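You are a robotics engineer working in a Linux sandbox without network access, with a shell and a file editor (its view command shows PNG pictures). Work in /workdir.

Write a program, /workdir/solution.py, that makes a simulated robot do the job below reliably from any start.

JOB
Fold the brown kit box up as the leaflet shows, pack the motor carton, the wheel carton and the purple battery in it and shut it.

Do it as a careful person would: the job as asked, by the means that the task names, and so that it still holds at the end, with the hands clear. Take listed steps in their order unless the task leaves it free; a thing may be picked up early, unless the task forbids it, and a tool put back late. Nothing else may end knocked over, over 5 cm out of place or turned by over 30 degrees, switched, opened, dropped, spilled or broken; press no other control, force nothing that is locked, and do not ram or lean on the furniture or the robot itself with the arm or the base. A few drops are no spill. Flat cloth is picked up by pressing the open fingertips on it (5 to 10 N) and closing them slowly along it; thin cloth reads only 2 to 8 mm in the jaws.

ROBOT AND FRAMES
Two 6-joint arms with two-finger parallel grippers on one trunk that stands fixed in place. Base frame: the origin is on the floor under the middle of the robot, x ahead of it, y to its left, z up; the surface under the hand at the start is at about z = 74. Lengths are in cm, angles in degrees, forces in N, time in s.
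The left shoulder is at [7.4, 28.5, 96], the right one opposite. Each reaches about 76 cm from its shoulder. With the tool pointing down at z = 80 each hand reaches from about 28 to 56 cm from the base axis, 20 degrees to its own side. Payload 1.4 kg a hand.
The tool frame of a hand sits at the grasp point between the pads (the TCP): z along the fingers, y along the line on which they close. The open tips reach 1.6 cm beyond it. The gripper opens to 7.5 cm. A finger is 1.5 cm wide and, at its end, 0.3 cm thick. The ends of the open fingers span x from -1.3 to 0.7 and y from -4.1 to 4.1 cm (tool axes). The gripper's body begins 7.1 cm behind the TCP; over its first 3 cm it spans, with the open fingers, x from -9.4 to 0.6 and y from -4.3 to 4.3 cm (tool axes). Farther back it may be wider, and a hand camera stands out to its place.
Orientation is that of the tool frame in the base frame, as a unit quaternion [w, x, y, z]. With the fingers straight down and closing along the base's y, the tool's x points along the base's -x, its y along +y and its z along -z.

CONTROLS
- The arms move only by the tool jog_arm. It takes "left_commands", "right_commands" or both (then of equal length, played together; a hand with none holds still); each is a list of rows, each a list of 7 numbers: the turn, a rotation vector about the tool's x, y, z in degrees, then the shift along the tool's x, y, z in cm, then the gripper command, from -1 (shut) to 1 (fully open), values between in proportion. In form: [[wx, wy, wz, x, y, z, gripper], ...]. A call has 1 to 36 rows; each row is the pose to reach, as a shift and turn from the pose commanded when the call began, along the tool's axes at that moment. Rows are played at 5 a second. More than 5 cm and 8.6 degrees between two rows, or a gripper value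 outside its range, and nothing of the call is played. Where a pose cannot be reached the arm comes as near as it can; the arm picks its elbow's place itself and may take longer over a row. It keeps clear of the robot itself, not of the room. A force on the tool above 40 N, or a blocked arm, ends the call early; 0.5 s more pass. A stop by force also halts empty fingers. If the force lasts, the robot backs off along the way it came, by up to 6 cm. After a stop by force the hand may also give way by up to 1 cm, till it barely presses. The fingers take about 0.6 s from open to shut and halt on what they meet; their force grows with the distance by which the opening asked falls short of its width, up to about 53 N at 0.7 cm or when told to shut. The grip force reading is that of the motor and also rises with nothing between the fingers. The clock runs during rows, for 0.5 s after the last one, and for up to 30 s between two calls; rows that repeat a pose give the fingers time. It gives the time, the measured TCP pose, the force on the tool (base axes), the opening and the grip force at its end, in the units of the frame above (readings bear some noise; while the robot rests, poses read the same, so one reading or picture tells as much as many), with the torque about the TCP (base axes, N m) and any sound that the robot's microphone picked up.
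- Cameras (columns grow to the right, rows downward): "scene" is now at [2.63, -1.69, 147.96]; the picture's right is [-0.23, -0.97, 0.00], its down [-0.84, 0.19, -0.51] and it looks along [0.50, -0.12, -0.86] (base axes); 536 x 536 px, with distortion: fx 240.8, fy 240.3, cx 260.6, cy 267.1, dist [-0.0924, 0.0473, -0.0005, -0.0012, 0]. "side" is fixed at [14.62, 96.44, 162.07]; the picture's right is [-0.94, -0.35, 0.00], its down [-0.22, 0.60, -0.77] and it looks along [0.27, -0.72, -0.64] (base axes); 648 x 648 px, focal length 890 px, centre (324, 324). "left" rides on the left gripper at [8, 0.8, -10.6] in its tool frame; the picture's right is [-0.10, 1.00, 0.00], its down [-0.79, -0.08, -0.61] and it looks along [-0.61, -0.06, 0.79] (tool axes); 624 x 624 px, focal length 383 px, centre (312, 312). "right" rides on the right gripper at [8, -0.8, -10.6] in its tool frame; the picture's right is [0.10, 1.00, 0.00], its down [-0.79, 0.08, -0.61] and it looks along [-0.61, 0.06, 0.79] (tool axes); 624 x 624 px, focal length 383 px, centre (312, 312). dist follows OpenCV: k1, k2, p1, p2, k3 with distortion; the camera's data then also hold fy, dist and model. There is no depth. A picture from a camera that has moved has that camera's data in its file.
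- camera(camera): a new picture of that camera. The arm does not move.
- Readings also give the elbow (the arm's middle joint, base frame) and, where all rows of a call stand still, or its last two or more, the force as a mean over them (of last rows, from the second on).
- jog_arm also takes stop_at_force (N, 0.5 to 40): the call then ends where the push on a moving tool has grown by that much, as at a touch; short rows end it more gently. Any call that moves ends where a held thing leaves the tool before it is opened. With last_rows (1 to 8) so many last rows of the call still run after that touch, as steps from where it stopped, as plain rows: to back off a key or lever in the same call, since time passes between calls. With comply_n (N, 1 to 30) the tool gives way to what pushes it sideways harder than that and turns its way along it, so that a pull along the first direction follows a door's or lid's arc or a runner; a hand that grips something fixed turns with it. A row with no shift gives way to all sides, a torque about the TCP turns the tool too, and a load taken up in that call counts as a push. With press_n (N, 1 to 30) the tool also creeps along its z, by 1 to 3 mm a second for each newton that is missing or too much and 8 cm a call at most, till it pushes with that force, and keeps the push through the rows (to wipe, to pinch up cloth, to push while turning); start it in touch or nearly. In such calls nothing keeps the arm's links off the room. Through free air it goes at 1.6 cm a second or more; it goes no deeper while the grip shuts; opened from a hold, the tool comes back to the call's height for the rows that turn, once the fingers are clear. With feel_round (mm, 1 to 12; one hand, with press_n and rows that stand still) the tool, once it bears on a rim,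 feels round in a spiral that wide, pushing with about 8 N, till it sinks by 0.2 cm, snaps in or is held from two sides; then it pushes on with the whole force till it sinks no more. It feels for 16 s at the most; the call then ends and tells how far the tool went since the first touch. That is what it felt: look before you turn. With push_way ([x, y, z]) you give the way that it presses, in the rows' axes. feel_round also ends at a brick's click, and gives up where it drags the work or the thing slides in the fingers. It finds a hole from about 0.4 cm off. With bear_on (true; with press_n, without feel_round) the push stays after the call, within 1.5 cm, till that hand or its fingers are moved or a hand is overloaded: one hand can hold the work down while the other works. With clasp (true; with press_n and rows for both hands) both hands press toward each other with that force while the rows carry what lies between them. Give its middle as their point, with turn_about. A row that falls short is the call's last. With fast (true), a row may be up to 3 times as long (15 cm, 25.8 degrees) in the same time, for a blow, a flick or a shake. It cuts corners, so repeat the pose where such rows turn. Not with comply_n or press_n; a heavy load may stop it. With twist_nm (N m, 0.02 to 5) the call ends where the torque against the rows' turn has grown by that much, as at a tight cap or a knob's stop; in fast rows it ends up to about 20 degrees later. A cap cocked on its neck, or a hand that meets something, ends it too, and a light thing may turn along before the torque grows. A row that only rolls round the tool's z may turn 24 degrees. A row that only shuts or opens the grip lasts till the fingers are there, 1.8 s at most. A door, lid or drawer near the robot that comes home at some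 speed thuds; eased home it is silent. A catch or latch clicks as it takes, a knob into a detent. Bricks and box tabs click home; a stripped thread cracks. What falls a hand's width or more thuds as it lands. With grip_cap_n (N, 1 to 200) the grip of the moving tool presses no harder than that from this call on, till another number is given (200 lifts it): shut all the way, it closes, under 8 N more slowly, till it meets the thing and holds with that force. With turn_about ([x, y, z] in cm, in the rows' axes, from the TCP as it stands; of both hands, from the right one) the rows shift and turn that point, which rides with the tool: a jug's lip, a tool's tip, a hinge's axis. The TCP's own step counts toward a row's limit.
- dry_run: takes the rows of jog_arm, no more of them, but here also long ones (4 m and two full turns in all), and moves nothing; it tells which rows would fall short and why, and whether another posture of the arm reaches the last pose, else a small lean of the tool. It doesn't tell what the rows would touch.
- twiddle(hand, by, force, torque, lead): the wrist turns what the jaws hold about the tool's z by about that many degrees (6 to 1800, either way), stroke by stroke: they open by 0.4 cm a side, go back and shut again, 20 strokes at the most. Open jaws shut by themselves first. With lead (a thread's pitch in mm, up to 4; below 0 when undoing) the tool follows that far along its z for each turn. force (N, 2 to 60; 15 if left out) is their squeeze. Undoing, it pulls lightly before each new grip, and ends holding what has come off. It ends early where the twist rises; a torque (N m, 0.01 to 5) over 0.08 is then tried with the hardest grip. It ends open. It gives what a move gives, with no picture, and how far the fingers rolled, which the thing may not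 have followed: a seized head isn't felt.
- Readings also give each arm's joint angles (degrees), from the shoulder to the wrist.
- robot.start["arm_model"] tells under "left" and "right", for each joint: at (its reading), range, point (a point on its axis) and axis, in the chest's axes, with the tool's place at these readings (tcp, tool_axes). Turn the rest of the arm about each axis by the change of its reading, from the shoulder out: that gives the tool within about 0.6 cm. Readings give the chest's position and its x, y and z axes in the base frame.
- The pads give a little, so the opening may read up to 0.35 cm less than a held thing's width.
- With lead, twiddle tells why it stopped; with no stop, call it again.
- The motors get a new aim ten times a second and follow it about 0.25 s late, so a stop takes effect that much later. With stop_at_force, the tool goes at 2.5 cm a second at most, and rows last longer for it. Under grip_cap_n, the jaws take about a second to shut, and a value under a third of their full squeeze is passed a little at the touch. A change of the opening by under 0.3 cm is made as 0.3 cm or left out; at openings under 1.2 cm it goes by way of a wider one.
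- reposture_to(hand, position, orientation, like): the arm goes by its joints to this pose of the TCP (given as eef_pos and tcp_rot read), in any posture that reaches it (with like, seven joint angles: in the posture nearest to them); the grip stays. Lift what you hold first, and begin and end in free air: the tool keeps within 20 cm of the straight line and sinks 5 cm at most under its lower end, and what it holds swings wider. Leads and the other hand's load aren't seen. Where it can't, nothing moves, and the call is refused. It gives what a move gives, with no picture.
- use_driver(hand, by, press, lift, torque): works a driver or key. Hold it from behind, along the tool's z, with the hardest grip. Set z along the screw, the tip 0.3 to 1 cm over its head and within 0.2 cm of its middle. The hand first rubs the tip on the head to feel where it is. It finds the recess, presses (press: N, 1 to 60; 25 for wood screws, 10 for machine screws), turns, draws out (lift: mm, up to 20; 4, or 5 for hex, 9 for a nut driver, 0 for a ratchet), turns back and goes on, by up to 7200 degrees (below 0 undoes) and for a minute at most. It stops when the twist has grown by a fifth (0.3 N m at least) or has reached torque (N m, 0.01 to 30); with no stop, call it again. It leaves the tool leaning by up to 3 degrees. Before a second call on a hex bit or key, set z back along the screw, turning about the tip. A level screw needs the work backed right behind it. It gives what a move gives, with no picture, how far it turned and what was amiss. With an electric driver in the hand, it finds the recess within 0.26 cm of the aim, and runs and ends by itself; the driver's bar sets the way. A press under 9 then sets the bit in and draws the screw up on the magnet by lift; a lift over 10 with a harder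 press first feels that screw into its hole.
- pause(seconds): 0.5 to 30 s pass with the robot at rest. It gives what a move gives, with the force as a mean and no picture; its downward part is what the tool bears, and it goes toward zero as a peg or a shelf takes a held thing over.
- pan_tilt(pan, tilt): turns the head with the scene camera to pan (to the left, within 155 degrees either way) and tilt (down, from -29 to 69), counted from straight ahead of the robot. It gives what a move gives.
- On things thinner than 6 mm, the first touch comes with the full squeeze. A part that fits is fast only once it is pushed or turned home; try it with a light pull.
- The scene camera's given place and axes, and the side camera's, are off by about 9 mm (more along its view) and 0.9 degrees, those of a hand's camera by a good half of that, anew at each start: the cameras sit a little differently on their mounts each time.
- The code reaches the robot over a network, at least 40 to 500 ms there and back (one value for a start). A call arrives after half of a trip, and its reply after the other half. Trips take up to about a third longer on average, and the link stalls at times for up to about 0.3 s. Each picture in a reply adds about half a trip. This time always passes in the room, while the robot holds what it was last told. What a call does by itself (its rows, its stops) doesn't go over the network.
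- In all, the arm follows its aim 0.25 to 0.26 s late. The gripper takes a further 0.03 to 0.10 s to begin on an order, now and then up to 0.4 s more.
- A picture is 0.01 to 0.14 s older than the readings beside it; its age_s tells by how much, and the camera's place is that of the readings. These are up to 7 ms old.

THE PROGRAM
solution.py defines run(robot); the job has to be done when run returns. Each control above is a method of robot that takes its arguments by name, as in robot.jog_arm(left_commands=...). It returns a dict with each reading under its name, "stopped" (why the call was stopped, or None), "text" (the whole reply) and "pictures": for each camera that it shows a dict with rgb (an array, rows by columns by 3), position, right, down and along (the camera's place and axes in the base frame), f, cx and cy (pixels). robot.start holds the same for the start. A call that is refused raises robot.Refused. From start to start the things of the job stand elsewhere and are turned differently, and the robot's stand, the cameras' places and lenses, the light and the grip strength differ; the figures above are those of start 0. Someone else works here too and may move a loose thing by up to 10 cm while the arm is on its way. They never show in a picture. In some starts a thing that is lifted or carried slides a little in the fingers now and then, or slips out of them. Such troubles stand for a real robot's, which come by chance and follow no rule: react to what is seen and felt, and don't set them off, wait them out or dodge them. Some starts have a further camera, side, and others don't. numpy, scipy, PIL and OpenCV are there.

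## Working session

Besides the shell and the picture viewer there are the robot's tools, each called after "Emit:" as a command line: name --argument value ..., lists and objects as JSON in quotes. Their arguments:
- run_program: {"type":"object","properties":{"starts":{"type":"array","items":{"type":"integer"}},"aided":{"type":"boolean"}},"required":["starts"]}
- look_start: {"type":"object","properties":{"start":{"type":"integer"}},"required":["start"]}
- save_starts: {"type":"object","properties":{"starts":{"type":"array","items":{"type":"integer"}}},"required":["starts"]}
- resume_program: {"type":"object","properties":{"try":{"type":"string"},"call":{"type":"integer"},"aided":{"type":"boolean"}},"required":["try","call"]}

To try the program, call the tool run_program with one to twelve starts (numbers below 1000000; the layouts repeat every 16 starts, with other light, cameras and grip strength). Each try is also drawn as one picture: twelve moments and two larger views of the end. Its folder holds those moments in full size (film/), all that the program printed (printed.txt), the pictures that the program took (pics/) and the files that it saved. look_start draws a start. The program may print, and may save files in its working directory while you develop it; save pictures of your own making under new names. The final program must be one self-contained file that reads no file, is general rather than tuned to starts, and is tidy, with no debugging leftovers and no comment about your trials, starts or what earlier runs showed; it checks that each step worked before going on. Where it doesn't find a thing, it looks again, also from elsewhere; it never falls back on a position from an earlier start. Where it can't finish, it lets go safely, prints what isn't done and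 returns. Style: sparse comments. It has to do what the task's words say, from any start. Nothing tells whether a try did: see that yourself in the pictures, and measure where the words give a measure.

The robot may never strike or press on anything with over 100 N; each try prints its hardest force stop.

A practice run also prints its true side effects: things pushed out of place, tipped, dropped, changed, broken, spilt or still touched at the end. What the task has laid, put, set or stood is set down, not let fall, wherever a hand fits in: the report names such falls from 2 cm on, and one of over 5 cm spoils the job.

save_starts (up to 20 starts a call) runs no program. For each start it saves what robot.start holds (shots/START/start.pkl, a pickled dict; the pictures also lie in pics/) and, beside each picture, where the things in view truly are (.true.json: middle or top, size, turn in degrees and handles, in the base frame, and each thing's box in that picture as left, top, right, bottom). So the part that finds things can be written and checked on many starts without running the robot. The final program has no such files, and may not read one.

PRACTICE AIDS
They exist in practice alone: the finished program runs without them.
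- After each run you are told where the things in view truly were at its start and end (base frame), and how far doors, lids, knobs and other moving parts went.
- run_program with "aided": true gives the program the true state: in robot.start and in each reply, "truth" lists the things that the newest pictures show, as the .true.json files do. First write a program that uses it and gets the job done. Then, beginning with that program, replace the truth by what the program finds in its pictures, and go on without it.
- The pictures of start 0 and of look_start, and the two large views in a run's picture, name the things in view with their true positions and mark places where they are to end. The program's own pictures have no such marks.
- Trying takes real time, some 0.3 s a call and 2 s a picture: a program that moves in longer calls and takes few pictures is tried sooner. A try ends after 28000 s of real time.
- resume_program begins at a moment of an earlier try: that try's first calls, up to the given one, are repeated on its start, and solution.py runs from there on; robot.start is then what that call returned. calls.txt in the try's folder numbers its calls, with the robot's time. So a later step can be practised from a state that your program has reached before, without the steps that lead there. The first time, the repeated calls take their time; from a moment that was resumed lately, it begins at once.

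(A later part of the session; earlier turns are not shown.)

```bash
cd /workdir && ls && wc -l dev/*.py && cat dev/job.py
```

```text
dev
mk.py
mocks.sh
o.sh
pics
runs
shots
show.sh
solution.py
start0
tmp
    17 dev/an1.py
    23 dev/an2.py
   154 dev/base.py
    61 dev/base0.py
   274 dev/body.py
    12 dev/calls.py
    22 dev/coll.py
   173 dev/debug.py
    25 dev/e1.py
    25 dev/e10.py
    29 dev/e11.py
    17 dev/e12.py
     2 dev/e13.py
    34 dev/e14.py
    38 dev/e15.py
    34 dev/e16.py
    13 dev/e17.py
    40 dev/e18.py
    49 dev/e19.py
    23 dev/e2.py
    51 dev/e20.py
    52 dev/e21.py
    52 dev/e22.py
    41 dev/e23.py
    46 dev/e24.py
    48 dev/e25.py
    59 dev/e26.py
    64 dev/e27.py
    59 dev/e28.py
    51 dev/e29.py
    18 dev/e3.py
    26 dev/e30.py
    62 dev/e31.py
    19 dev/e32.py
     6 dev/e33.py
     6 dev/e34.py
    24 dev/e35.py
    10 dev/e36.py
    17 dev/e37.py
    10 dev/e38.py
    11 dev/e39.py
    34 dev/e4.py
     4 dev/e40.py
     5 dev/e41.py
    17 dev/e42.py
     3 dev/e43.py
     5 dev/e44.py
     3 dev/e45.py
     8 dev/e46.py
     9 dev/e47.py
     6 dev/e48.py
     5 dev/e49.py
    33 dev/e5.py
     5 dev/e50.py
     7 dev/e51.py
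     4 dev/e52.py
    12 dev/e53.py
     3 dev/e54.py
     3 dev/e55.py
    19 dev/e56.py
     3 dev/e57.py
    24 dev/e58.py
    20 dev/e59.py
    33 dev/e6.py
    26 dev/e7.py
    28 dev/e8.py
    34 dev/e9.py
    21 dev/geo.py
   595 dev/job.py
   104 dev/kin.py
    18 dev/kin_test.py
    40 dev/lib.py
   134 dev/look.py
    91 dev/main.py
    61 dev/mock.py
    84 dev/model.py
    16 dev/mont.py
    51 dev/pack.py
   166 dev/see.py
   246 dev/sight.py
  3777 total


OTHER = {'left': 'right', 'right': 'left'}
WORKER = {'left': 'right', 'right': 'left'}  # the hand that folds each side wall
P = {}  #DEV
SLIP = 1.15  # the fingertips travel that much farther than the card they drag
LOCKED = {'front wall': 89.5, 'wall top': 84.2, 'inner wall': 95.5, 'left side': 91, 'right side': 91, 'left front ear': 89.6, 'right front ear': 89.6}
sin, cos = lambda a: math.sin(math.radians(a)), lambda a: math.cos(math.radians(a))


class Crease:
    """A crease in the box's frame at a place along it, with the way out along the flat panel and the way it folds."""
    def __init__(s, box, name, along, length):
        parent, hinge, _ = PANELS[name]
        R, t = frames(box.angles)[parent]
        n = V(*hinge[2:], 0)
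        s.o = R @ (V(hinge[0], hinge[1], CARD / 2) + abs(np.cross(n, Z)) * along) + t
        s.n, s.up, s.length, s.name = R @ n, R @ Z, length, name
        s.t = np.cross(s.n, s.up)

    def way(s, angle):
        return s.n * cos(angle) + s.up * sin(angle)

    def at(s, angle, radius=None):
        """A point on the outer face of the panel, folded that far."""
        return s.o + s.way(angle) * (radius or s.length) - s.way(angle + 90) * CARD / 2


def leaning(hand, degrees, out=0):
    """The fingers lean away from the other hand and close across the box."""
    return tool(V(math.tan(math.radians(out)), -SIDE[hand] * math.tan(math.radians(degrees)), -1), SIDE[hand] * Y)


def overlook(box, hand, x=-7):
    """A place above the box from which the hand's camera looks along it."""
    height = max(TABLE + 20, box.outline()[:, 2].max() + 7) if hand == 'left' else TABLE + 20
    return Aim((min(box.place[0] + x, 47 + 2 * SIDE[hand]), box.place[1] + 17 * SIDE[hand] + 2, height), tool(V(0.1, 0, -1), V(x / 50, SIDE[hand], 0)), OPEN)


def home(body, box, hands, x=-7):
    low = {h: body.arm[h].aim.eased() for h in hands if body.arm[h].aim.p[2] < TABLE + 9}
    if low:
        body.go(**{h: aim.shifted(0, 3 * SIDE[h], TABLE + 10 - aim.p[2]) for h, aim in low.items()})
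    body.swing(**{h: overlook(box, h, x) for h in hands})


def drag(body, box, goal):
    """Slides the blank under a fingertip of each hand, a limited way towards the goal."""
    table = body.table
    middle = lambda place: V(*Box(*place).at(0, 7.4, 0)[:2], place[2])
    here, way = middle(box.place), middle(goal) - middle(box.place)
    way[2] = (way[2] + 180) % 360 - 180
    way[2] = np.clip(way[2], -36, 36)
    span = np.abs(np.array([(12, 20), (8, 26.5)]) @ [abs(cos(here[2] + way[2])), abs(sin(here[2] + way[2]))]).max()
    if span > 21:
        way[0] = np.clip(table.things[abs(table.things[:, 1] - here[1]) < 14, 0].min(initial=80) - 30, table.edge + 8, 42) - here[0]
    way[:2] *= min(1, 12 / max(np.linalg.norm(way[:2]), 1))
    stages = [Box(*(m[:2] - rot(Z, m[2])[:2, 1] * 7.4), m[2]) for m in (here + way * t for t in np.linspace(0, SLIP, 5))]
    spots = [(u, v) for u in (-4, 0, 4) for v in (-6, 0, 6, 12, 18, 24)]
    spots += [(u, v) for u in (-11.5, 11.5) for v in (-4, 4) if abs(box.place[2]) > 45]
    choices = {}
    for h in HANDS:
        R = tool(V(0.15, -0.3 * SIDE[h], -1), -X)
        tracks = [[Aim(b.at(*spot, CARD), R) for b in stages] for spot in spots]
        choices[h] = [t for t in tracks if all(a.p[0] > table.edge + 2 and body.arm[h].free(body.arm[h].reachable(a, 7)) for a in t[::2])]
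    merit = lambda pair: min(24, *(a.p[1] - b.p[1] for a, b in zip(*pair))) + 0.2 * min(20, *(body.arm[h].room(a) for h, t in zip(HANDS, pair) for a in t[::4]))
    pair = max(itertools.product(*choices.values()), key=merit, default=None)
    if pair is None:
        raise Trouble('the blank is out of reach')
    paths = {}
    for h, track in zip(HANDS, pair):
        a, b = track[0], track[-1]
        pull = 7 * (0.5 * (b.p - a.p) / max(np.linalg.norm(b.p - a.p), 1) - Z)
        paths[h] = [a.shifted(7 * Z), a, a.but(F=-7 * Z), *(t.but(F=pull) for t in track), b.but(F=pull), b.but(F=-7 * Z), b, b.shifted(4 * Z)]
    body.swing(**{h: p[0] for h, p in paths.items()})
    body.go(**{h: p[1:-2] for h, p in paths.items()}, step=1)
    box.move(*(box.place + (stages[-1].place - box.place) / SLIP))
    state(body, box, 'dragged', *HANDS)  #DEV
    body.go(**{h: p[-2:] for h, p in paths.items()}, step=1)


def holder(box, hand, u, v, lean=40, turn=0, gap=4.0):
    """The aim that sets a hand on the card and presses it down lightly."""
    return box.aim((u, v, CARD), rot(Z, turn) @ leaning(hand, lean), gap, -9 * Z, V(0.6, 0, 1.6))


def push(body, hand, aims, hold, press=18, **options):
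    """One hand goes through the aims while the other holds the card down against it; both end with a light load."""
    held = [hold.but(F=-press * Z - a.F * (0.6, 0.6, 0)) for a in aims[:-1]]
    body.go(**{hand: aims, OTHER[hand]: held + [hold]}, **options)


def land(body, hand, aims, hold):
    """Brings one hand down through the aims and sets the other on the card."""
    body.swing(**{hand: aims[0].eased(5 * Z), OTHER[hand]: hold.eased(5 * Z)})
    body.go(**{hand: aims, OTHER[hand]: [hold.eased(), hold]}, step=1.2)


def leave(body, rise=6):
    body.go(**{h: [a.aim.eased(), a.aim.eased(rise * Z)] for h, a in body.arm.items()}, step=1.5)


def start_far_side(body, box, along=2.9):
    """Starts the far wall's crease by pushing on the edge of its back ear: bent up, the ear is a lever."""
    c, gap = Crease(box, 'right side', 8.33, 4.55), 5.0
    R = rot(c.t, -8) @ leaning('left', 32)
    pad = V(0.6, np.sign(R[:, 1] @ c.n) * gap / 2, 1.6)

    def aim(wall, ear, inward, across, below=0.0):
        edge = c.at(wall) + along * (Y * cos(ear) + c.way(wall + 90) * sin(ear))
        return box.aim(edge - below * Z, R, gap, c.way(wall + 90) * across - c.way(wall) * inward, pad)
    hold = holder(box, 'right', -6.5, 7.3 + along, 35, -40)
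    out = box.R @ c.n
    beside = aim(0, 0, 0, -2).shifted(0.6 * out)
    engage = [aim(0, 0, 4, -4)] + [aim(0, 0, 8, -5)] * 3 + [aim(0, 0, 8, -1)]
    land(body, 'left', [beside.eased(Z), beside], hold)
    state(body, box, 'landed', 'left')  #DEV
    if box.angles['right back ear'] < 12:
        push(body, 'left', engage + [aim(3, 7, 7, 1), aim(8, 24, 6, 2), aim(10, 50, 5, 2), aim(10, 50, 0, 0).shifted(Z)], hold, step=0.7)
        state(body, box, 'ear', 'left')  #DEV
        body.go(left=[aim(10, 50, 0, 0).shifted(2 * out + Z), beside.eased(Z + 0.3 * out), beside], step=1.2)
        state(body, box, 'again', 'left')  #DEV
    sweep = [aim(wall, ear, 9.5, 2.2, 0.5) for wall, ear in ((6, 20), (12, 32), (20, 42), (30, 45), (45, 45), (45, 45))]
    push(body, 'left', engage + sweep + [aim(35, 45, 0, 0).shifted(out)], hold, step=0.6)
    state(body, box, 'start', 'left')  #DEV
    body.go(left=aim(25, 45, 0, 0).shifted(2.5 * out))
    leave(body)
    box.angles.update({'right side': 16, 'right back ear': 18})


def raise_side(body, box, side):
    """Sweeps a started side wall up with a pad against its edge, far enough to be gripped."""
    hand, name = WORKER[side], side + ' side'
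    s = SIDE[hand]
    c = Crease(box, name, 2.5 * s, 4.8)
    first = box.angles[name]
    depth = min(c.at(first)[2], 1.3)

    def aim(a):
        gap = np.interp(a, (20, 45, 70), (6, 3.2, 2.4))
        R = rot(c.t, -4 if s > 0 else -12) @ leaning(hand, 32, np.interp(a, (20, 60), (8, 16)) if s > 0 else 0)
        slope = min(np.interp(a - first, (0, 12), (-25 if first < 16 else -5, 14)), 90 - a)
        force = c.way(180 - slope) * np.interp(a, (25, 50, 90, 110), (8, 6.5, 6.5, 7.5))
        return box.aim(c.at(a) - Z * np.interp(a, (40, 90), (depth, 1.3)), R, gap, force, V(0.6, np.sign(R[:, 1] @ c.n) * gap / 2, 1.6))
    hold = holder(box, OTHER[hand], -5 * s, -2.2 * s, 38, -25 if s > 0 else -5)
    beside = aim(first).eased(0.7 * box.R @ c.n)
    land(body, hand, [beside.shifted(Z), beside], hold)
    angles = np.r_[first, first, np.arange(first, 45, 4), np.arange(50, 111, 10), 110, 110]
    push(body, hand, [aim(a) for a in angles] + [aim(95).eased()], hold, step=0.9)
    state(body, box, 'sweep', hand)  #DEV
    body.go(**{hand: [aim(a).eased() for a in (80, 65, 50)]})
    leave(body)
    box.angles[name] = 50


def wall_grip(box, side, angle, v=7.9, lean=22, tilt=0.0, hand='left'):
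    """A hand shut on a side wall, with the floor tilted up about the near crease."""
    wall, near = Crease(box, side + ' side', v, 4.8), Crease(box, 'left side', v, 4.8)
    foot = near.o + rot(wall.t, tilt) @ (wall.o - near.o)
    return box.aim(foot + wall.way(angle) * 2.3, rot(wall.t, angle - 90) @ leaning(hand, lean), 0, -2 * Z, V(0.6, 0, 1.6))


def take_wall(body, box, side, angle, hand='left', **where):
    """The jaws come down astride a leaning wall and draw it upright; only under a force limit do they follow it that far."""
    grip, now = wall_grip(box, side, angle, hand=hand, **where), box.angles[side + ' side']
    out, low = 4.8 * cos(now), max(4.8 * sin(now) - 2.5, 0.6)
    around = grip.eased(box.R @ V(-SIDE[side] * (out / 2 - 2.3 * cos(angle) - 0.1), 0, low - 2.3)).but(gap=abs(out) + 3.5)
    body.swing(**{hand: around.shifted(7 * Z)})
    body.go(**{hand: around}, step=1)
    body.go(**{hand: around.but(gap=abs(out) + 1)}, rows=2)
    body.go(**{hand: grip}, hold=3, grip_cap_n=50)
    body.go(**{hand: grip}, grip_cap_n=200)
    state(body, box, 'pinched', hand)  #DEV
    if not pinching(body, hand):
        raise Trouble(f'the {side} side was missed')
    return grip


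def set_crease(body, seconds=30):
    """A crease that is held shut for a while springs back less."""
    body.call('pause', seconds=seconds)


def bend_side(body, box, side):
    """Bends a side wall far over with the wrist, so that it springs back to upright. The box is turned as the wrist needs it."""
    hand, top = WORKER[side], 152 + 2 * SIDE[side]
    arm, where = body.arm[hand], dict(hand=hand, v=2.5 * SIDE[hand], lean=10 if hand == 'left' else 41)

    def roll(change):
        b = box.moved(*(box.place + change))
        grips = (wall_grip(b, side, a, **where).but(F=-4 * Z) for a in np.arange(top - 64, top + 1, 4))
        fits = not change.any() or body.table.gap(b.place, (-14, -19), (10, 34)) > 0 and b.place[0] > body.table.edge + 7
        return list(itertools.takewhile(lambda grip: arm.free(grip, 3), grips)) if fits else []
    changes = [V(x, 0, yaw) for x, yaw in itertools.product((0, -2, 2, 4), (0, -4, -8, -12, -16, 5))]
    over = max(map(roll, sorted(changes, key=lambda c: abs(c) @ (1, 0, 0.4))), key=len)
    body.swing(**{OTHER[hand]: overlook(box, OTHER[hand]).shifted(0, -9 * SIDE[hand], 0)})
    upright = take_wall(body, box, side, 88, **where)
    body.go(**{hand: [upright, *over]}, hold=2)
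    state(body, box, f'over {top - 68 + 4 * len(over):.0f}', hand)  #DEV
    set_crease(body)
    state(body, box, 'held', hand)  #DEV
    body.go(**{hand: [*over[::-1], upright]})
    let_go(body, hand, 3.5)
    box.angles[side + ' side'] = 87


def tow(body, box, goal):
    """Moves the box by its far wall."""
    where = dict(v=2.5, lean=15)
    take_wall(body, box, 'right', 88, **where)
    body.go(left=[wall_grip(b, 'right', 88, **where) for b in box.way_to(goal)], hold=2)
    box.move(*goal)
    let_go(body, 'left')


def let_go(body, hand, gap=3.0):
    aim = body.arm[hand].aim.eased()
    body.go(**{hand: [aim, aim.but(gap=gap), aim.but(gap=gap), aim.but(gap=gap).shifted(-6 * aim.R[:, 2])]}, rows=2)


def pinching(body, hand):
    return 0.1 < body.arm[hand].gap < 0.5


def start_near_side(body, box, tilt=70):
    """Holds the near wall on the table and swings the rest of the blank up about its crease."""
    hold = box.aim((-10.9, -3, CARD), leaning('right', 20, 12), 0, -15 * Z, V(0.6, 0, 1.6))
    take_wall(body, box, 'right', 90)
    body.swing(right=hold.eased(5 * Z))
    body.go(right=[hold.eased(), hold.but(F=-9 * Z)], step=1.2)
    swing = [wall_grip(box, 'right', 90 + t / 3, tilt=t).eased() for t in np.linspace(0, tilt, 8)]
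    body.go(left=swing, right=hold, hold=4)
    state(body, box, 'tilted', *HANDS)  #DEV
    body.go(left=swing[:2:-1], right=hold)
    body.go(right=[hold.eased(), hold.eased(V(-2, -3, 5))], step=1.2)
    body.go(left=swing[2::-1])
    state(body, box, 'down', *HANDS)  #DEV
    let_go(body, 'left')
    box.angles['left side'] = 28


def swing_ear(body, box, name, top=168):
    """Swings an ear in over the floor with a shut hand, well past square so that it stays there."""
    hand = 'right' if 'front' in name else 'left'
    first = box.angles[name]
    c = Crease(box, name, 0, 4.2)
    c.o = c.o + c.t * (2.0 - c.o[2]) / c.t[2]
    R = leaning(hand, 31)

    def aim(a, push=1.5, clear=0.0):
        towards = c.way(a + 90)
        reach = max((R @ V(x, y, 0)) @ towards for x in (0.6, -1.6) for y in (0.6, -0.6))
        return box.aim(c.at(a) - towards * (reach + clear), R, 0, towards * push, V(0, 0, 1.6))
    beside = aim(first, 0, 2.0)
    body.swing(**{hand: beside.shifted(7 * Z)})
    body.go(**{hand: beside}, step=1.2)
    body.go(**{hand: [aim(a) for a in np.r_[np.arange(first, top, 12), top, top, top]]}, step=1.2)
    state(body, box, 'ear', hand)  #DEV
    body.go(**{hand: [aim(a, 0) for a in np.linspace(top, 75, 5)] + [aim(75, 0).shifted(7 * Z)]}, step=1.5)
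    box.angles[name] = 90


def fold_front_ear(body, box, side):
    take_wall(body, box, side, 82, v=5.5, lean=32)
    swing_ear(body, box.folded({side + ' side': 82}), side + ' front ear')
    body.go(left=wall_grip(box, side, 94, v=5.5, lean=32), hold=2)
< truncated lines 360-382 >
... that far from the front wall."""
    c = Crease(box.folded({'front wall': wall, 'wall top': top}), 'inner wall', 0, 4.45)
    front, total = Crease(box, 'front wall', 0, 4.8), wall + top + inner
    R = rot(X, lean) @ tool(V(0.04, 0, -1), -X)
    across = R[:, 1] * np.sign(R[1, 1])
    facing = inner + max(80 - total, 0)
    tip = c.at(inner) - (4.45 - radius) * c.way(facing)
    normal = front.way(wall + 90)
    gap = 0.0 if room is None else np.clip(((tip - front.at(wall)) @ normal + room) / (across @ normal), 0, OPEN)
    along = c.way(facing + 90) if slope is None else Y * cos(slope) + Z * sin(slope)
    return box.aim(tip, R, gap, along * force, V(-0.2, np.sign(R[1, 1]) * (gap / 2 + 0.3 * (total < 160)), 1.6))


def roll_front(body, box):
    """Pushes the front wall upright, rolls the inner wall over the ears, and squeezes the two till the tabs click."""
    wall, top, inner = (box.angles[n] for n in ('front wall', 'wall top', 'inner wall'))
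    hold = holder(box, 'left', 0, 3, 38, 0)
    beside = on_flap(box, wall, top, inner, 2.7).shifted(-2 * box.R @ Y)
    land(body, 'right', [beside.eased(2 * Z), beside], hold)
    up = [on_flap(box, a, top + 3, inner + 3, 2.3, 3, room=np.interp(a, (35, 85), (0, 5)) if a > 35 else None) for a in np.arange(wall, 86, 10)]
    over = [on_flap(box, 91, a, 8, 2.2, 4.5, -a * 1.05, 4.6 - a / 25) for a in (10, 25, 40, 55) if a > top]
    down = [on_flap(box, 91, *row) for row in (
        (70, 9, 2.3, 5.5, -72, 1.8), (85, 10, 2.4, 6.5, -80, 0.9), (92, 22, 2.6, 7, -80, 0.3), (94, 32, 2.8, 7, -75, 0.1, 15),
        (96, 42, 3.3, 6, -70, 0, 8), (96, 52, 4.2, 5, -70, 0, 3))]
    push(body, 'right', up + over + down + down[-1:] * 2, hold, step=0.6)
    body.go(right=astride(box, 0.5, 2.8).shifted(0.9 * box.R @ Y).but(F=-4 * Z), rows=3, hold=2)
    state(body, box, 'low', 'right')  #DEV
    seat_tabs(body, box, 0.5)
    leave(body)


def astride(box, height, gap=0.0):
    return box.aim((0, -8.3, height), tool(V(0.04, 0, -1), -X), gap, V(0, 0, 0), V(-0.2, 0, 1.6))


def seat_tabs(body, box, height):
    """Squeezes the doubled wall and strokes it downward with a light grip, till both tabs have clicked."""
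    arm = body.arm['right']
    for _ in range(3):
        body.go(right=astride(box, height), rows=4, hold=3, grip_cap_n=200)
        state(body, box, 'shut', 'right')  #DEV
        body.go(right=astride(box, 0.5).but(F=-14 * Z), hold=4, grip_cap_n=7)
        state(body, box, 'seat', 'right')  #DEV
        if body.clicks >= 2 or arm.gap < 0.5:
            break
        if arm.gap < 1.3:
            height = 3.2
            body.go(right=[astride(box, 0.5), astride(box, 0.5, 1.8), astride(box, height, 1.8)], rows=2, grip_cap_n=200)
    height = box.local(arm.place())[2]
    body.go(right=[astride(box, height), astride(box, height, OPEN), astride(box, 11, OPEN)], rows=3, grip_cap_n=200)
    box.angles.update(LOCKED)


def lock_front(body, box):
    body.swing(right=astride(box, 9, 4))
    body.go(right=astride(box, 3.2, 3), step=1.2)
    seat_tabs(body, box, 3.2)


def box_grip(box):
    return box.aim((1, -8.3, 1.2), tool(V(0.36, 0, -1), -X), 0, -3 * Z, V(-0.2, 0, 1.6))


def take_box(body, box, goal=None):
    """The right hand shuts on the doubled front wall, to hold the box and to move it to the goal."""
    grip = box_grip(box)
    body.swing(right=grip.eased(7 * Z).but(gap=4))
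    body.go(right=grip.eased().but(gap=4), step=1.2)
    body.go(right=grip, hold=4, grip_cap_n=200)
    state(body, box, 'taken', 'right')  #DEV
    if not 0.55 < body.arm['right'].gap < 1.35 or np.linalg.norm(body.arm['right'].place() - grip.p) > 2.5:
        raise Trouble('the front wall was missed')
    if goal is not None:
        slide(body, box, *goal)


def slide(body, box, *goal):
    """Moves the box that the right hand holds over the table; the goal may include a tilt."""
    body.go(right=[box_grip(b) for b in box.way_to(goal)], hold=2)
    box.move(*goal)


def release_box(body, box):
    if box.tilt:
        slide(body, box, *box.place)
    let_go(body, 'right', 4)


def move_box(body, box, goal):
    take_box(body, box, goal)
    release_box(body, box)


def lid_place(body, box):
    return body.table.spot(box, 39, 10, 13.5, (-12, -14), (14, 34))


def fold_back_ears(body, box):
    take_box(body, box, lid_place(body, box))
    for side in HANDS:
        if box.angles[side + ' back ear'] < 78:
            swing_ear(body, box, side + ' back ear')
    release_box(body, box)


def flap_grip(box, angles, slant=38):
    """The left hand shut on the lid's flap, from its free edge."""
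    box = box.folded(angles)
    c = Crease(box, 'lid flap', 0, 3.95)
    way = c.way(box.angles['lid flap'])
    return box.aim(c.o + 1.3 * way, tool(X * sin(slant) - way * cos(slant), -X), 0, (0, 0, 0), V(-0.2, 0, 1.6))


def slope(box):
    return box.angles['back wall'] + box.angles['lid']


def take_flap(body, box):
    """Tips the box forward as far as it takes to get the lid off the table, and shuts the left hand on the flap."""
    take_box(body, box, lid_place(body, box))
    slide(body, box, *box.place, max(33 - slope(box), 0))
    first = flap_grip(box, {'back wall': box.angles['back wall'] - box.tilt / 12})
    body.swing(left=first.shifted(-5 * first.R[:, 2] + 6 * Z).but(gap=OPEN))
    body.go(left=[first.shifted(-5 * first.R[:, 2]).but(gap=OPEN), first.but(gap=OPEN)], step=1.2)
    body.go(left=first, rows=5, hold=3)
    state(body, box, 'pinched', *HANDS)  #DEV
    if not pinching(body, 'left'):
        raise Trouble('the flap was missed')


def lead_flap(body, box, path, **options):
    """Both hands go through rows of tilt, back wall, lid and flap angles and a pull."""
    boxes = [box.moved(*box.place, row[0]) for row in path]
    pulls = [flap_grip(b, dict(zip(('back wall', 'lid', 'lid flap'), row[1:4]))).but(F=b.R @ V(0, -1, 3) * row[4]) for b, row in zip(boxes, path)]
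    body.go(left=pulls, right=[box_grip(b) for b in boxes], **options)
    box.move(*box.place, path[-1][0])


def raise_back(body, box):
    take_flap(body, box)
    rows = (0.6, 16, 9, 0, 0), (0.25, 30, 18, 0, 0), (0, 42, 26, 0, 0), (0, 58, 30, -5, 0.5), (0, 78, 34, -14, 1)
    lead_flap(body, box, [(box.tilt * share, *row) for share, *row in rows], hold=2)
    state(body, box, 'up', *HANDS)  #DEV
    lead_flap(body, box, [(0, 56, 28, 0, 0), (0, 38, 10, 0, 0)])
    let_go(body, 'left', 5)
    release_box(body, box)
    box.angles.update({'back wall': 38, 'lid': 5, 'lid flap': 0})


def fold_flap(body, box, top=152):
    """Folds the flap far over, with the lid lowered as the wrist needs it."""
    take_flap(body, box)
    first, last = V(box.tilt, *(box.angles[n] for n in ('back wall', 'lid', 'lid flap'))), V(0, 5, 3, top)
    path = [first + (last - first) * V(*[np.interp(t, (0.2, 0.85), (0, 1))] * 3, t) for t in np.linspace(0, 1, 11)]
    lead_flap(body, box, [(*row, 0) for row in path], hold=2)
    set_crease(body, 15)
    state(body, box, 'flap', *HANDS)  #DEV
    lead_flap(body, box, [(0, 5, 3, a, 0) for a in np.linspace(top, 90, 4)])
    let_go(body, 'left', 4)
    release_box(body, box)
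    box.angles.update({'back wall': 6, 'lid': 2, 'lid flap': 78})


def wing_grip(box, side, angle, flip, slant):
    """The left hand shut on a wing of the lid from its upper end, with the camera towards the crease or flipped."""
    c, up = Crease(box, side + ' lid wing', 26, 3.95), frames(box.angles)['lid'][0] @ Y
    R = tool(-up * cos(slant) - c.way(angle) * sin(slant), -flip * c.way(angle))
    return box.aim(c.o + 2.3 * c.way(angle), R, 0, (0, 0, 0), V(0.6 * flip, 0, 1.6))


def wing_roll(arm, box, side, top=124):
    """The merit of the best roll of a wing that is in reach, the open jaws about the wing, and the grips along the way."""
    now, best = box.angles[side + ' lid wing'], (0, None, [])
    for slant, flip, skip in itertools.product((14, 4), (1, -1), (0, 15, 30)):
        around = wing_grip(box, side, now, flip, slant).but(R=wing_grip(box, side, now + skip, flip, slant).R, gap=5)
        if top - skip / 3 > best[0] + 3 and arm.free(around, 4) and arm.free(around.shifted(-5 * around.R[:, 2]), 4):
            angles = np.linspace(now + skip, top, 12)
            grips = list(itertools.takewhile(lambda grip: arm.free(grip, 4), (wing_grip(box, side, a, flip, slant) for a in angles)))
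            if grips and angles[len(grips) - 1] - skip / 3 > best[0]:
                best = angles[len(grips) - 1] - skip / 3, around, grips
    return best


def wing_place(body, box, side):
    """The place and tilt of the box at which the left wrist can roll that wing; None if it stands about as well."""
    table = body.table
    merit = lambda b: wing_roll(body.arm['left'], b, side)[0] - abs(b.place - box.place) @ (0.5, 0.2, 0.25)
    places = [box.moved(*p, max(38 - slope(box), 0)) for p in itertools.product(range(34, 44, 2), (5, 8, 11), (0, 9, 18))]
    places = [b for b in places if table.gap(b.place, (-10, -10), (10, 10)) > 0 and b.place[0] > table.edge + 9 and b.outline()[:, 0].min() > STAND[0] + 1.5]
    if not places:
        raise Trouble('there is no room to turn the box')
    best = max(places, key=merit)
    print('wing place', side, best.place, merit(best), merit(box))  #DEV
    return V(*best.place, best.tilt) if merit(best) > merit(box) + 3 else None


def fold_wing(body, box, side):
    """Shuts the left hand on a wing and rolls the wrist."""
    take_box(body, box, wing_place(body, box, side))
    _, around, grips = wing_roll(body.arm['left'], box, side)
    if not grips:
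        raise Trouble(f'the {side} wing is out of reach')
    body.swing(left=around.shifted(-5 * around.R[:, 2]))
    body.go(left=around, step=1.2)
    body.go(left=grips[0], hold=3, grip_cap_n=50)
    body.go(left=grips[0], grip_cap_n=200)
    state(body, box, f'pinched {around.R[:, 0] @ box.R[:, 0] * SIDE[side]:.1f} {len(grips)}', 'left')  #DEV
    if not pinching(body, 'left'):
        raise Trouble(f'the {side} wing was missed')
    body.go(left=grips, right=box_grip(box).but(F=-13 * Z), hold=2)
    set_crease(body, 15)
    state(body, box, 'wing', *HANDS)  #DEV
    body.go(left=grips[::-1][:6])
    let_go(body, 'left', 4)
    release_box(body, box)
    box.angles[side + ' lid wing'] = 68


def press_wing(body, box, side):
    """One fingertip pins the lid to the table, and the shutting jaws draw the other over the wing and press it flat."""
    inward = X * SIDE[side]

    def aim(gap, down=0.0, share=0.0):
        lean = np.interp(gap, (1.8, 3.5), (14, 23))
        R = tool(-inward * sin(lean) - Z * cos(lean), Y)
        lid, place = frames({n: box.angles[n] * share for n in ('back wall', 'lid')})['lid']
        return box.aim(lid @ (V(0, 22.5, CARD) - 3.6 * inward) + place, R, gap, -down * Z, V(0, np.sign(R[:, 1] @ inward) * gap / 2, 1.6))
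    take_box(body, box, lid_place(body, box))
    body.swing(left=aim(OPEN, 0, 1).shifted(8 * Z))
    body.go(left=[aim(OPEN, 0, share) for share in (1, 0.5, 0)] + [aim(OPEN, 10)], step=1.2, hold=1)
    over = [aim(gap, np.interp(gap, (1.5, 6), (23, 14))) for gap in np.arange(7, 1.7, -0.4)]
    body.go(left=over + over[-1:] * 5 + [aim(1.8, 12)])
    state(body, box, 'pressed', 'left')  #DEV
    body.go(left=[aim(gap, 10) for gap in (3, 4, 5, 6, OPEN)] + [aim(OPEN), aim(OPEN).shifted(9 * Z)])
    release_box(body, box)
    box.angles.update({side + ' lid wing': 96, 'back wall': 1, 'lid': 1})


def on_lid(box, back, lid, radius, force=0.0, ahead=0.0):
    """The left hand's shut fingertips on the outside of the lid."""
    c = Crease(box.folded({'back wall': back}), 'lid', 0, radius)
    lean = np.interp(box.tilt + back + lid, (50, 100, 180), (58, 48, 25)) + box.tilt
    R = rot(X, -lean) @ tool(V(0.5, 0, -1), -X)
    return box.aim(c.at(lid) - 0.3 * c.way(lid + 90), R, 0, force * c.way(lid + 90) - ahead * Y, V(-0.2, 0, 1.6))


def round_lid(box, aim):
    """The left hand drawn back from the lid, and from there raised upright above it."""
    back = aim.eased(rot(Z, box.place[2]) @ V(0, 7, 2))
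    return back, back.shifted(10 * Z).but(R=tool(V(0.2, -0.4, -1), -X))


def behind_lid(body, box):
    behind = on_lid(box, box.angles['back wall'] - 10, box.angles['lid'], 14)
    back, above = round_lid(box, behind)
    body.swing(left=above)
    body.go(left=[back, behind])


def leave_lid(body, box):
    body.go(left=list(round_lid(box, body.arm['left'].aim)))


def lift_lid(body, box):
    """Tips the box to get a finger under the lid, and pushes back wall and lid up with it."""
    tilt = max(35 - slope(box), 0)
    take_box(body, box, lid_place(body, box))
    slide(body, box, *box.place, tilt)
    behind_lid(body, box)
    rows = (tilt * 0.7, 10, 5, 14, 0.5), (tilt * 0.35, 24, 12, 14, 1), (0, 38, 18, 14, 1), (0, 62, 24, 12, 1.5), (0, 78, 25, 11, 2), (0, 90, 26, 10, 2)
    body.go(left=[on_lid(box.moved(*box.place, t), *row) for t, *row in rows], right=[box_grip(box.moved(*box.place, row[0])) for row in rows], hold=2)
    box.move(*box.place)
    state(body, box, 'up', *HANDS)  #DEV
    body.go(left=[on_lid(box, *row) for row in ((78, 20, 10), (56, 12, 12), (30, 4, 14))])
    leave_lid(body, box)
    release_box(body, box)
    box.angles.update({'back wall': 38, 'lid': 6})


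def shoehorn(box, lean=35, gap=2.1):
    """The right hand astride the front wall: the outer finger is a stop for the box, the back of the inner one leads the flap in."""
    R = rot(X, lean) @ tool(V(0.3, 0, -1), -X)
    return box.aim((1, -8.9, 4.2), R, gap, Y, V(-0.2, -np.sign(R[1, 1]) * gap / 2, 1.6))


def shut_lid(body, box):
    """Pushes the lid over from behind, by short moves so as to notice a jam."""
    back, lid, left = box.angles['back wall'], box.angles['lid'], body.arm['left']
    horn = shoehorn(box)
    body.swing(right=horn.eased(box.R @ V(0, -3, 6)))
    body.go(right=[horn.eased(box.R @ V(0, -1, 0.5)), horn.eased()], step=1)
    behind_lid(body, box)
    up = [on_lid(box, *row) for row in ((back + 8, lid + 6, 13.5, 1), (62, 24, 12, 1.5), (78, 26, 9, 2.5), (90, 28, 6.5, 3.5)) if row[0] > back]
    body.go(left=up, right=horn, step=1.2, hold=2)
    for angles, slack in (((35, 42, 48), 0.7), ((56, 62), 1.3), ((69, 75), 1.9)):
        body.go(left=[on_lid(box, 90, a, 6.5, 4, 1.5) for a in angles], step=0.7, hold=2)
        state(body, box, 'down', *HANDS)  #DEV
        if left.place()[2] - left.aim.p[2] > slack:
            body.go(left=[on_lid(box, *row) for row in ((90, 28, 6.5), (70, 20, 9), (45, 10, 13))])
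            leave_lid(body, box)
            box.angles.update({'back wall': 42, 'lid': 14})
            return
    body.go(right=horn.eased(-2.2 * horn.R[:, 2]), rows=3)
    body.go(left=on_lid(box, 90, 90, 6.5, 10, 1.5), hold=3)
    state(body, box, 'pressed', *HANDS)  #DEV
    body.go(left=[on_lid(box, 90, 90, 6.5), on_lid(box, 90, 90, 6.5).shifted(10 * Z)], right=horn.eased(-8 * horn.R[:, 2]), step=1)
    box.angles.update({'back wall': 88, 'lid': 92, 'lid flap': 87})
```

```bash
cd /workdir && sed -n 225,262p dev/job.py; cat dev/main.py dev/pack.py
```

```text
def start_near_side(body, box, tilt=70):
    """Holds the near wall on the table and swings the rest of the blank up about its crease."""
    hold = box.aim((-10.9, -3, CARD), leaning('right', 20, 12), 0, -15 * Z, V(0.6, 0, 1.6))
    take_wall(body, box, 'right', 90)
    body.swing(right=hold.eased(5 * Z))
    body.go(right=[hold.eased(), hold.but(F=-9 * Z)], step=1.2)
    swing = [wall_grip(box, 'right', 90 + t / 3, tilt=t).eased() for t in np.linspace(0, tilt, 8)]
    body.go(left=swing, right=hold, hold=4)
    state(body, box, 'tilted', *HANDS)  #DEV
    body.go(left=swing[:2:-1], right=hold)
    body.go(right=[hold.eased(), hold.eased(V(-2, -3, 5))], step=1.2)
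    body.go(left=swing[2::-1])
    state(body, box, 'down', *HANDS)  #DEV
    let_go(body, 'left')
    box.angles['left side'] = 28


def swing_ear(body, box, name, top=168):
    """Swings an ear in over the floor with a shut hand, well past square so that it stays there."""
    hand = 'right' if 'front' in name else 'left'
    first = box.angles[name]
    c = Crease(box, name, 0, 4.2)
    c.o = c.o + c.t * (2.0 - c.o[2]) / c.t[2]
    R = leaning(hand, 31)

    def aim(a, push=1.5, clear=0.0):
        towards = c.way(a + 90)
        reach = max((R @ V(x, y, 0)) @ towards for x in (0.6, -1.6) for y in (0.6, -0.6))
        return box.aim(c.at(a) - towards * (reach + clear), R, 0, towards * push, V(0, 0, 1.6))
    beside = aim(first, 0, 2.0)
    body.swing(**{hand: beside.shifted(7 * Z)})
    body.go(**{hand: beside}, step=1.2)
    body.go(**{hand: [aim(a) for a in np.r_[np.arange(first, top, 12), top, top, top]]}, step=1.2)
    state(body, box, 'ear', hand)  #DEV
    body.go(**{hand: [aim(a, 0) for a in np.linspace(top, 75, 5)] + [aim(75, 0).shifted(7 * Z)]}, step=1.5)
    box.angles[name] = 90




def off(box, goal, reach, turn):
    d = box.place - goal[:3]
    return np.hypot(*d[:2]) > reach or abs((d[2] + 180) % 360 - 180) > turn


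def shut(box):
    return slope(box) > 172 and box.angles['back wall'] > 80


def tray_place(body, box):
    """Where the blank should lie for the next fold, with room for the hands; None if it lies well."""
    near, far = box.angles['left side'], box.angles['right side']
    room = (-14, -20 if min(near, far) < 72 else -22.5), (np.interp(far, (35, 50, 75), (17, 15.5, 13.2)), 34)
    return body.table.spot(box, 38.5, 12, 8 if far < 72 and near < 12 else 13.5, *room)


def tray_step(body, box):
    """The next step while the front wall is not rolled over."""
    A, goal = box.angles, tray_place(body, box)
    if goal is not None:
        return tow if A['right side'] > 72 else drag, goal
    for side, start in (('right', start_far_side), ('left', start_near_side)):
        if A[side + ' side'] < 12:
            return start,
        if A[side + ' side'] < 86 - 3 * box.tries['bend side ' + side] and A[side + ' front ear'] < 45:
            return raise_side if A[side + ' side'] < 36 else bend_side, side
    for side in HANDS:
        if A[side + ' front ear'] < 78:
            return fold_front_ear, side
    return (start_front,) if A['front wall'] < 9 else (roll_front,)


def lid_step(body, box):
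    """The next step till the lid is ready to be shut."""
    A = box.angles
    if min(A['left back ear'], A['right back ear']) < 78:
        return fold_back_ears,
    for side in HANDS:
        if A[side + ' lid wing'] < 50:
            return (raise_back,) if slope(box) < 25 and A['lid flap'] < 30 else (fold_wing, side)
    if A['lid flap'] < 58:
        return fold_flap,
    for side in HANDS:
        if A[side + ' lid wing'] < 89.5:
            return press_wing, side
    if slope(box) < 28:
        return lift_lid,


def packing_step(body, box, items):
    goal = body.table.spot(box, 38, 7, 11, (-12, -14), (14, 30))
    if goal is not None:
        return move_box, goal
    for item in items:
        if not item.packed(box):
            return pack, item
    return shut_lid,


def next_step(body, box, items):
    if box.angles['inner wall'] < 85:
        return tray_step(body, box)
    if body.clicks < 2 and box.tries['lock front'] < 2:
        return lock_front,
    if not shut(box):
        return lid_step(body, box) or packing_step(body, box, items)


def work(body):
    box = survey(body)
    items = [Item(name) for name in ITEMS]
    proceed(body, box, items)


def proceed(body, box, items):
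    while step := next_step(body, box, items):
        action, *arguments = step
        name = ' '.join([action.__name__.replace('_', ' ')] + [str(a) for a in arguments if isinstance(a, (str, Item))])
        box.tries[name] += 1
        if box.tries[name] > (8 if action in (drag, tow, move_box, start_far_side) else 5):
            raise Trouble(f'could not {name}')
        if begin_step(body, box, name, arguments, items): return  #DEV
        try:
            action(body, box, *arguments)
        except Trouble as why:
            print(f'{name}: {why}')
            body.recover()
            box.move(*box.place)
        look(body, box, items)


SLOTS_IN_BOX = {'motor carton': (3.8, 0.8), 'wheel carton': (-3.4, 3.2), 'purple battery': (-3.4, -2.8)}


def item_grip(point, heading, tilt, gap, side=0.0):
    """The jaws about a thing on the surface at that point, with the fingers pointing along the heading and down."""
    ahead = rot(Z, heading) @ X
    return Aim(point + 1.15 * Z, rot(ahead, side) @ tool(ahead * sin(tilt) - Z * cos(tilt), -ahead), gap, at=V(-0.2, 0, 1.0))


def choose_grip(arm, item):
    """The grip on the thing that is in reach and least askew, and the width that it shuts on."""
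    options = []
    for quarter, tilt, side in itertools.product(range(4), (22, 29, 36), (0, 9, -9, 18, -18)):
        width = item.size[1 - quarter % 2]
        grip = item_grip(item.foot, item.yaw + 90 * quarter, tilt, min(width + 2.4, OPEN), side)
        room = min(arm.room(grip), arm.room(grip.shifted(8 * Z)))
        cost = abs(side) / 9 + (tilt - 22) / 14 + 0.2 * width + 2 * (width > 5.5) + max(12 - room, 0) / 3 + 2 * item.crowded(grip) + 5 * (not arm.free(grip))
        options.append((cost, len(options), grip, width))
    return min(options)[2:]


def pack(body, box, item):
    """Sets a thing down at its place in the box. It is sighted anew before the fingers go down."""
    arm = body.arm['right']
    for _ in range(4):
        grip, width = choose_grip(arm, item)
        above = grip.shifted(-3 * grip.R[:, 2] + 5 * Z)
        if np.linalg.norm(arm.aim.tcp - above.tcp) < 2 and np.linalg.norm(rotvec(arm.aim.R.T @ above.R)) < 25:
            break
        body.swing(right=above.but(gap=OPEN))
        sight_item(body, box, item, 'right')
    else:
        raise Trouble(f'the {item.name} does not lie still')
    body.go(right=[grip.shifted(4 * Z), grip], step=1.2, hold=1)
    held = grip.but(gap=0)
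    body.go(right=held, hold=6, grip_cap_n=30)
    state(body, box, f'gripped {width}', 'right')  #DEV
    if abs(arm.gap - width + 0.1) > 0.6:
        raise Trouble(f'the {item.name} was missed')
    slot = item_grip(box.at(*SLOTS_IN_BOX[item.name], CARD), box.place[2] + 90, 24, 0)
    body.go(right=held.shifted(7 * Z), carrying=True)
    body.go(right=slot.shifted(7.5 * Z), by_joints=True, carrying=True, hold=2)
    body.go(right=[slot.shifted(Z), slot.but(F=-3 * Z)], step=0.8, hold=2, carrying=True)
    state(body, box, 'set', 'right')  #DEV
    if abs(arm.gap - width + 0.1) > 0.8:
        raise Trouble(f'the {item.name} was lost on the way')
    free = slot.but(gap=min(width + 1.4, OPEN))
    body.go(right=[slot, free, free, free.shifted(4 * Z), free.shifted(8 * Z)], rows=2, grip_cap_n=200)
    item.put(box.at(*SLOTS_IN_BOX[item.name], CARD), box.place[2] + 90 * (width == item.size[1]))
```

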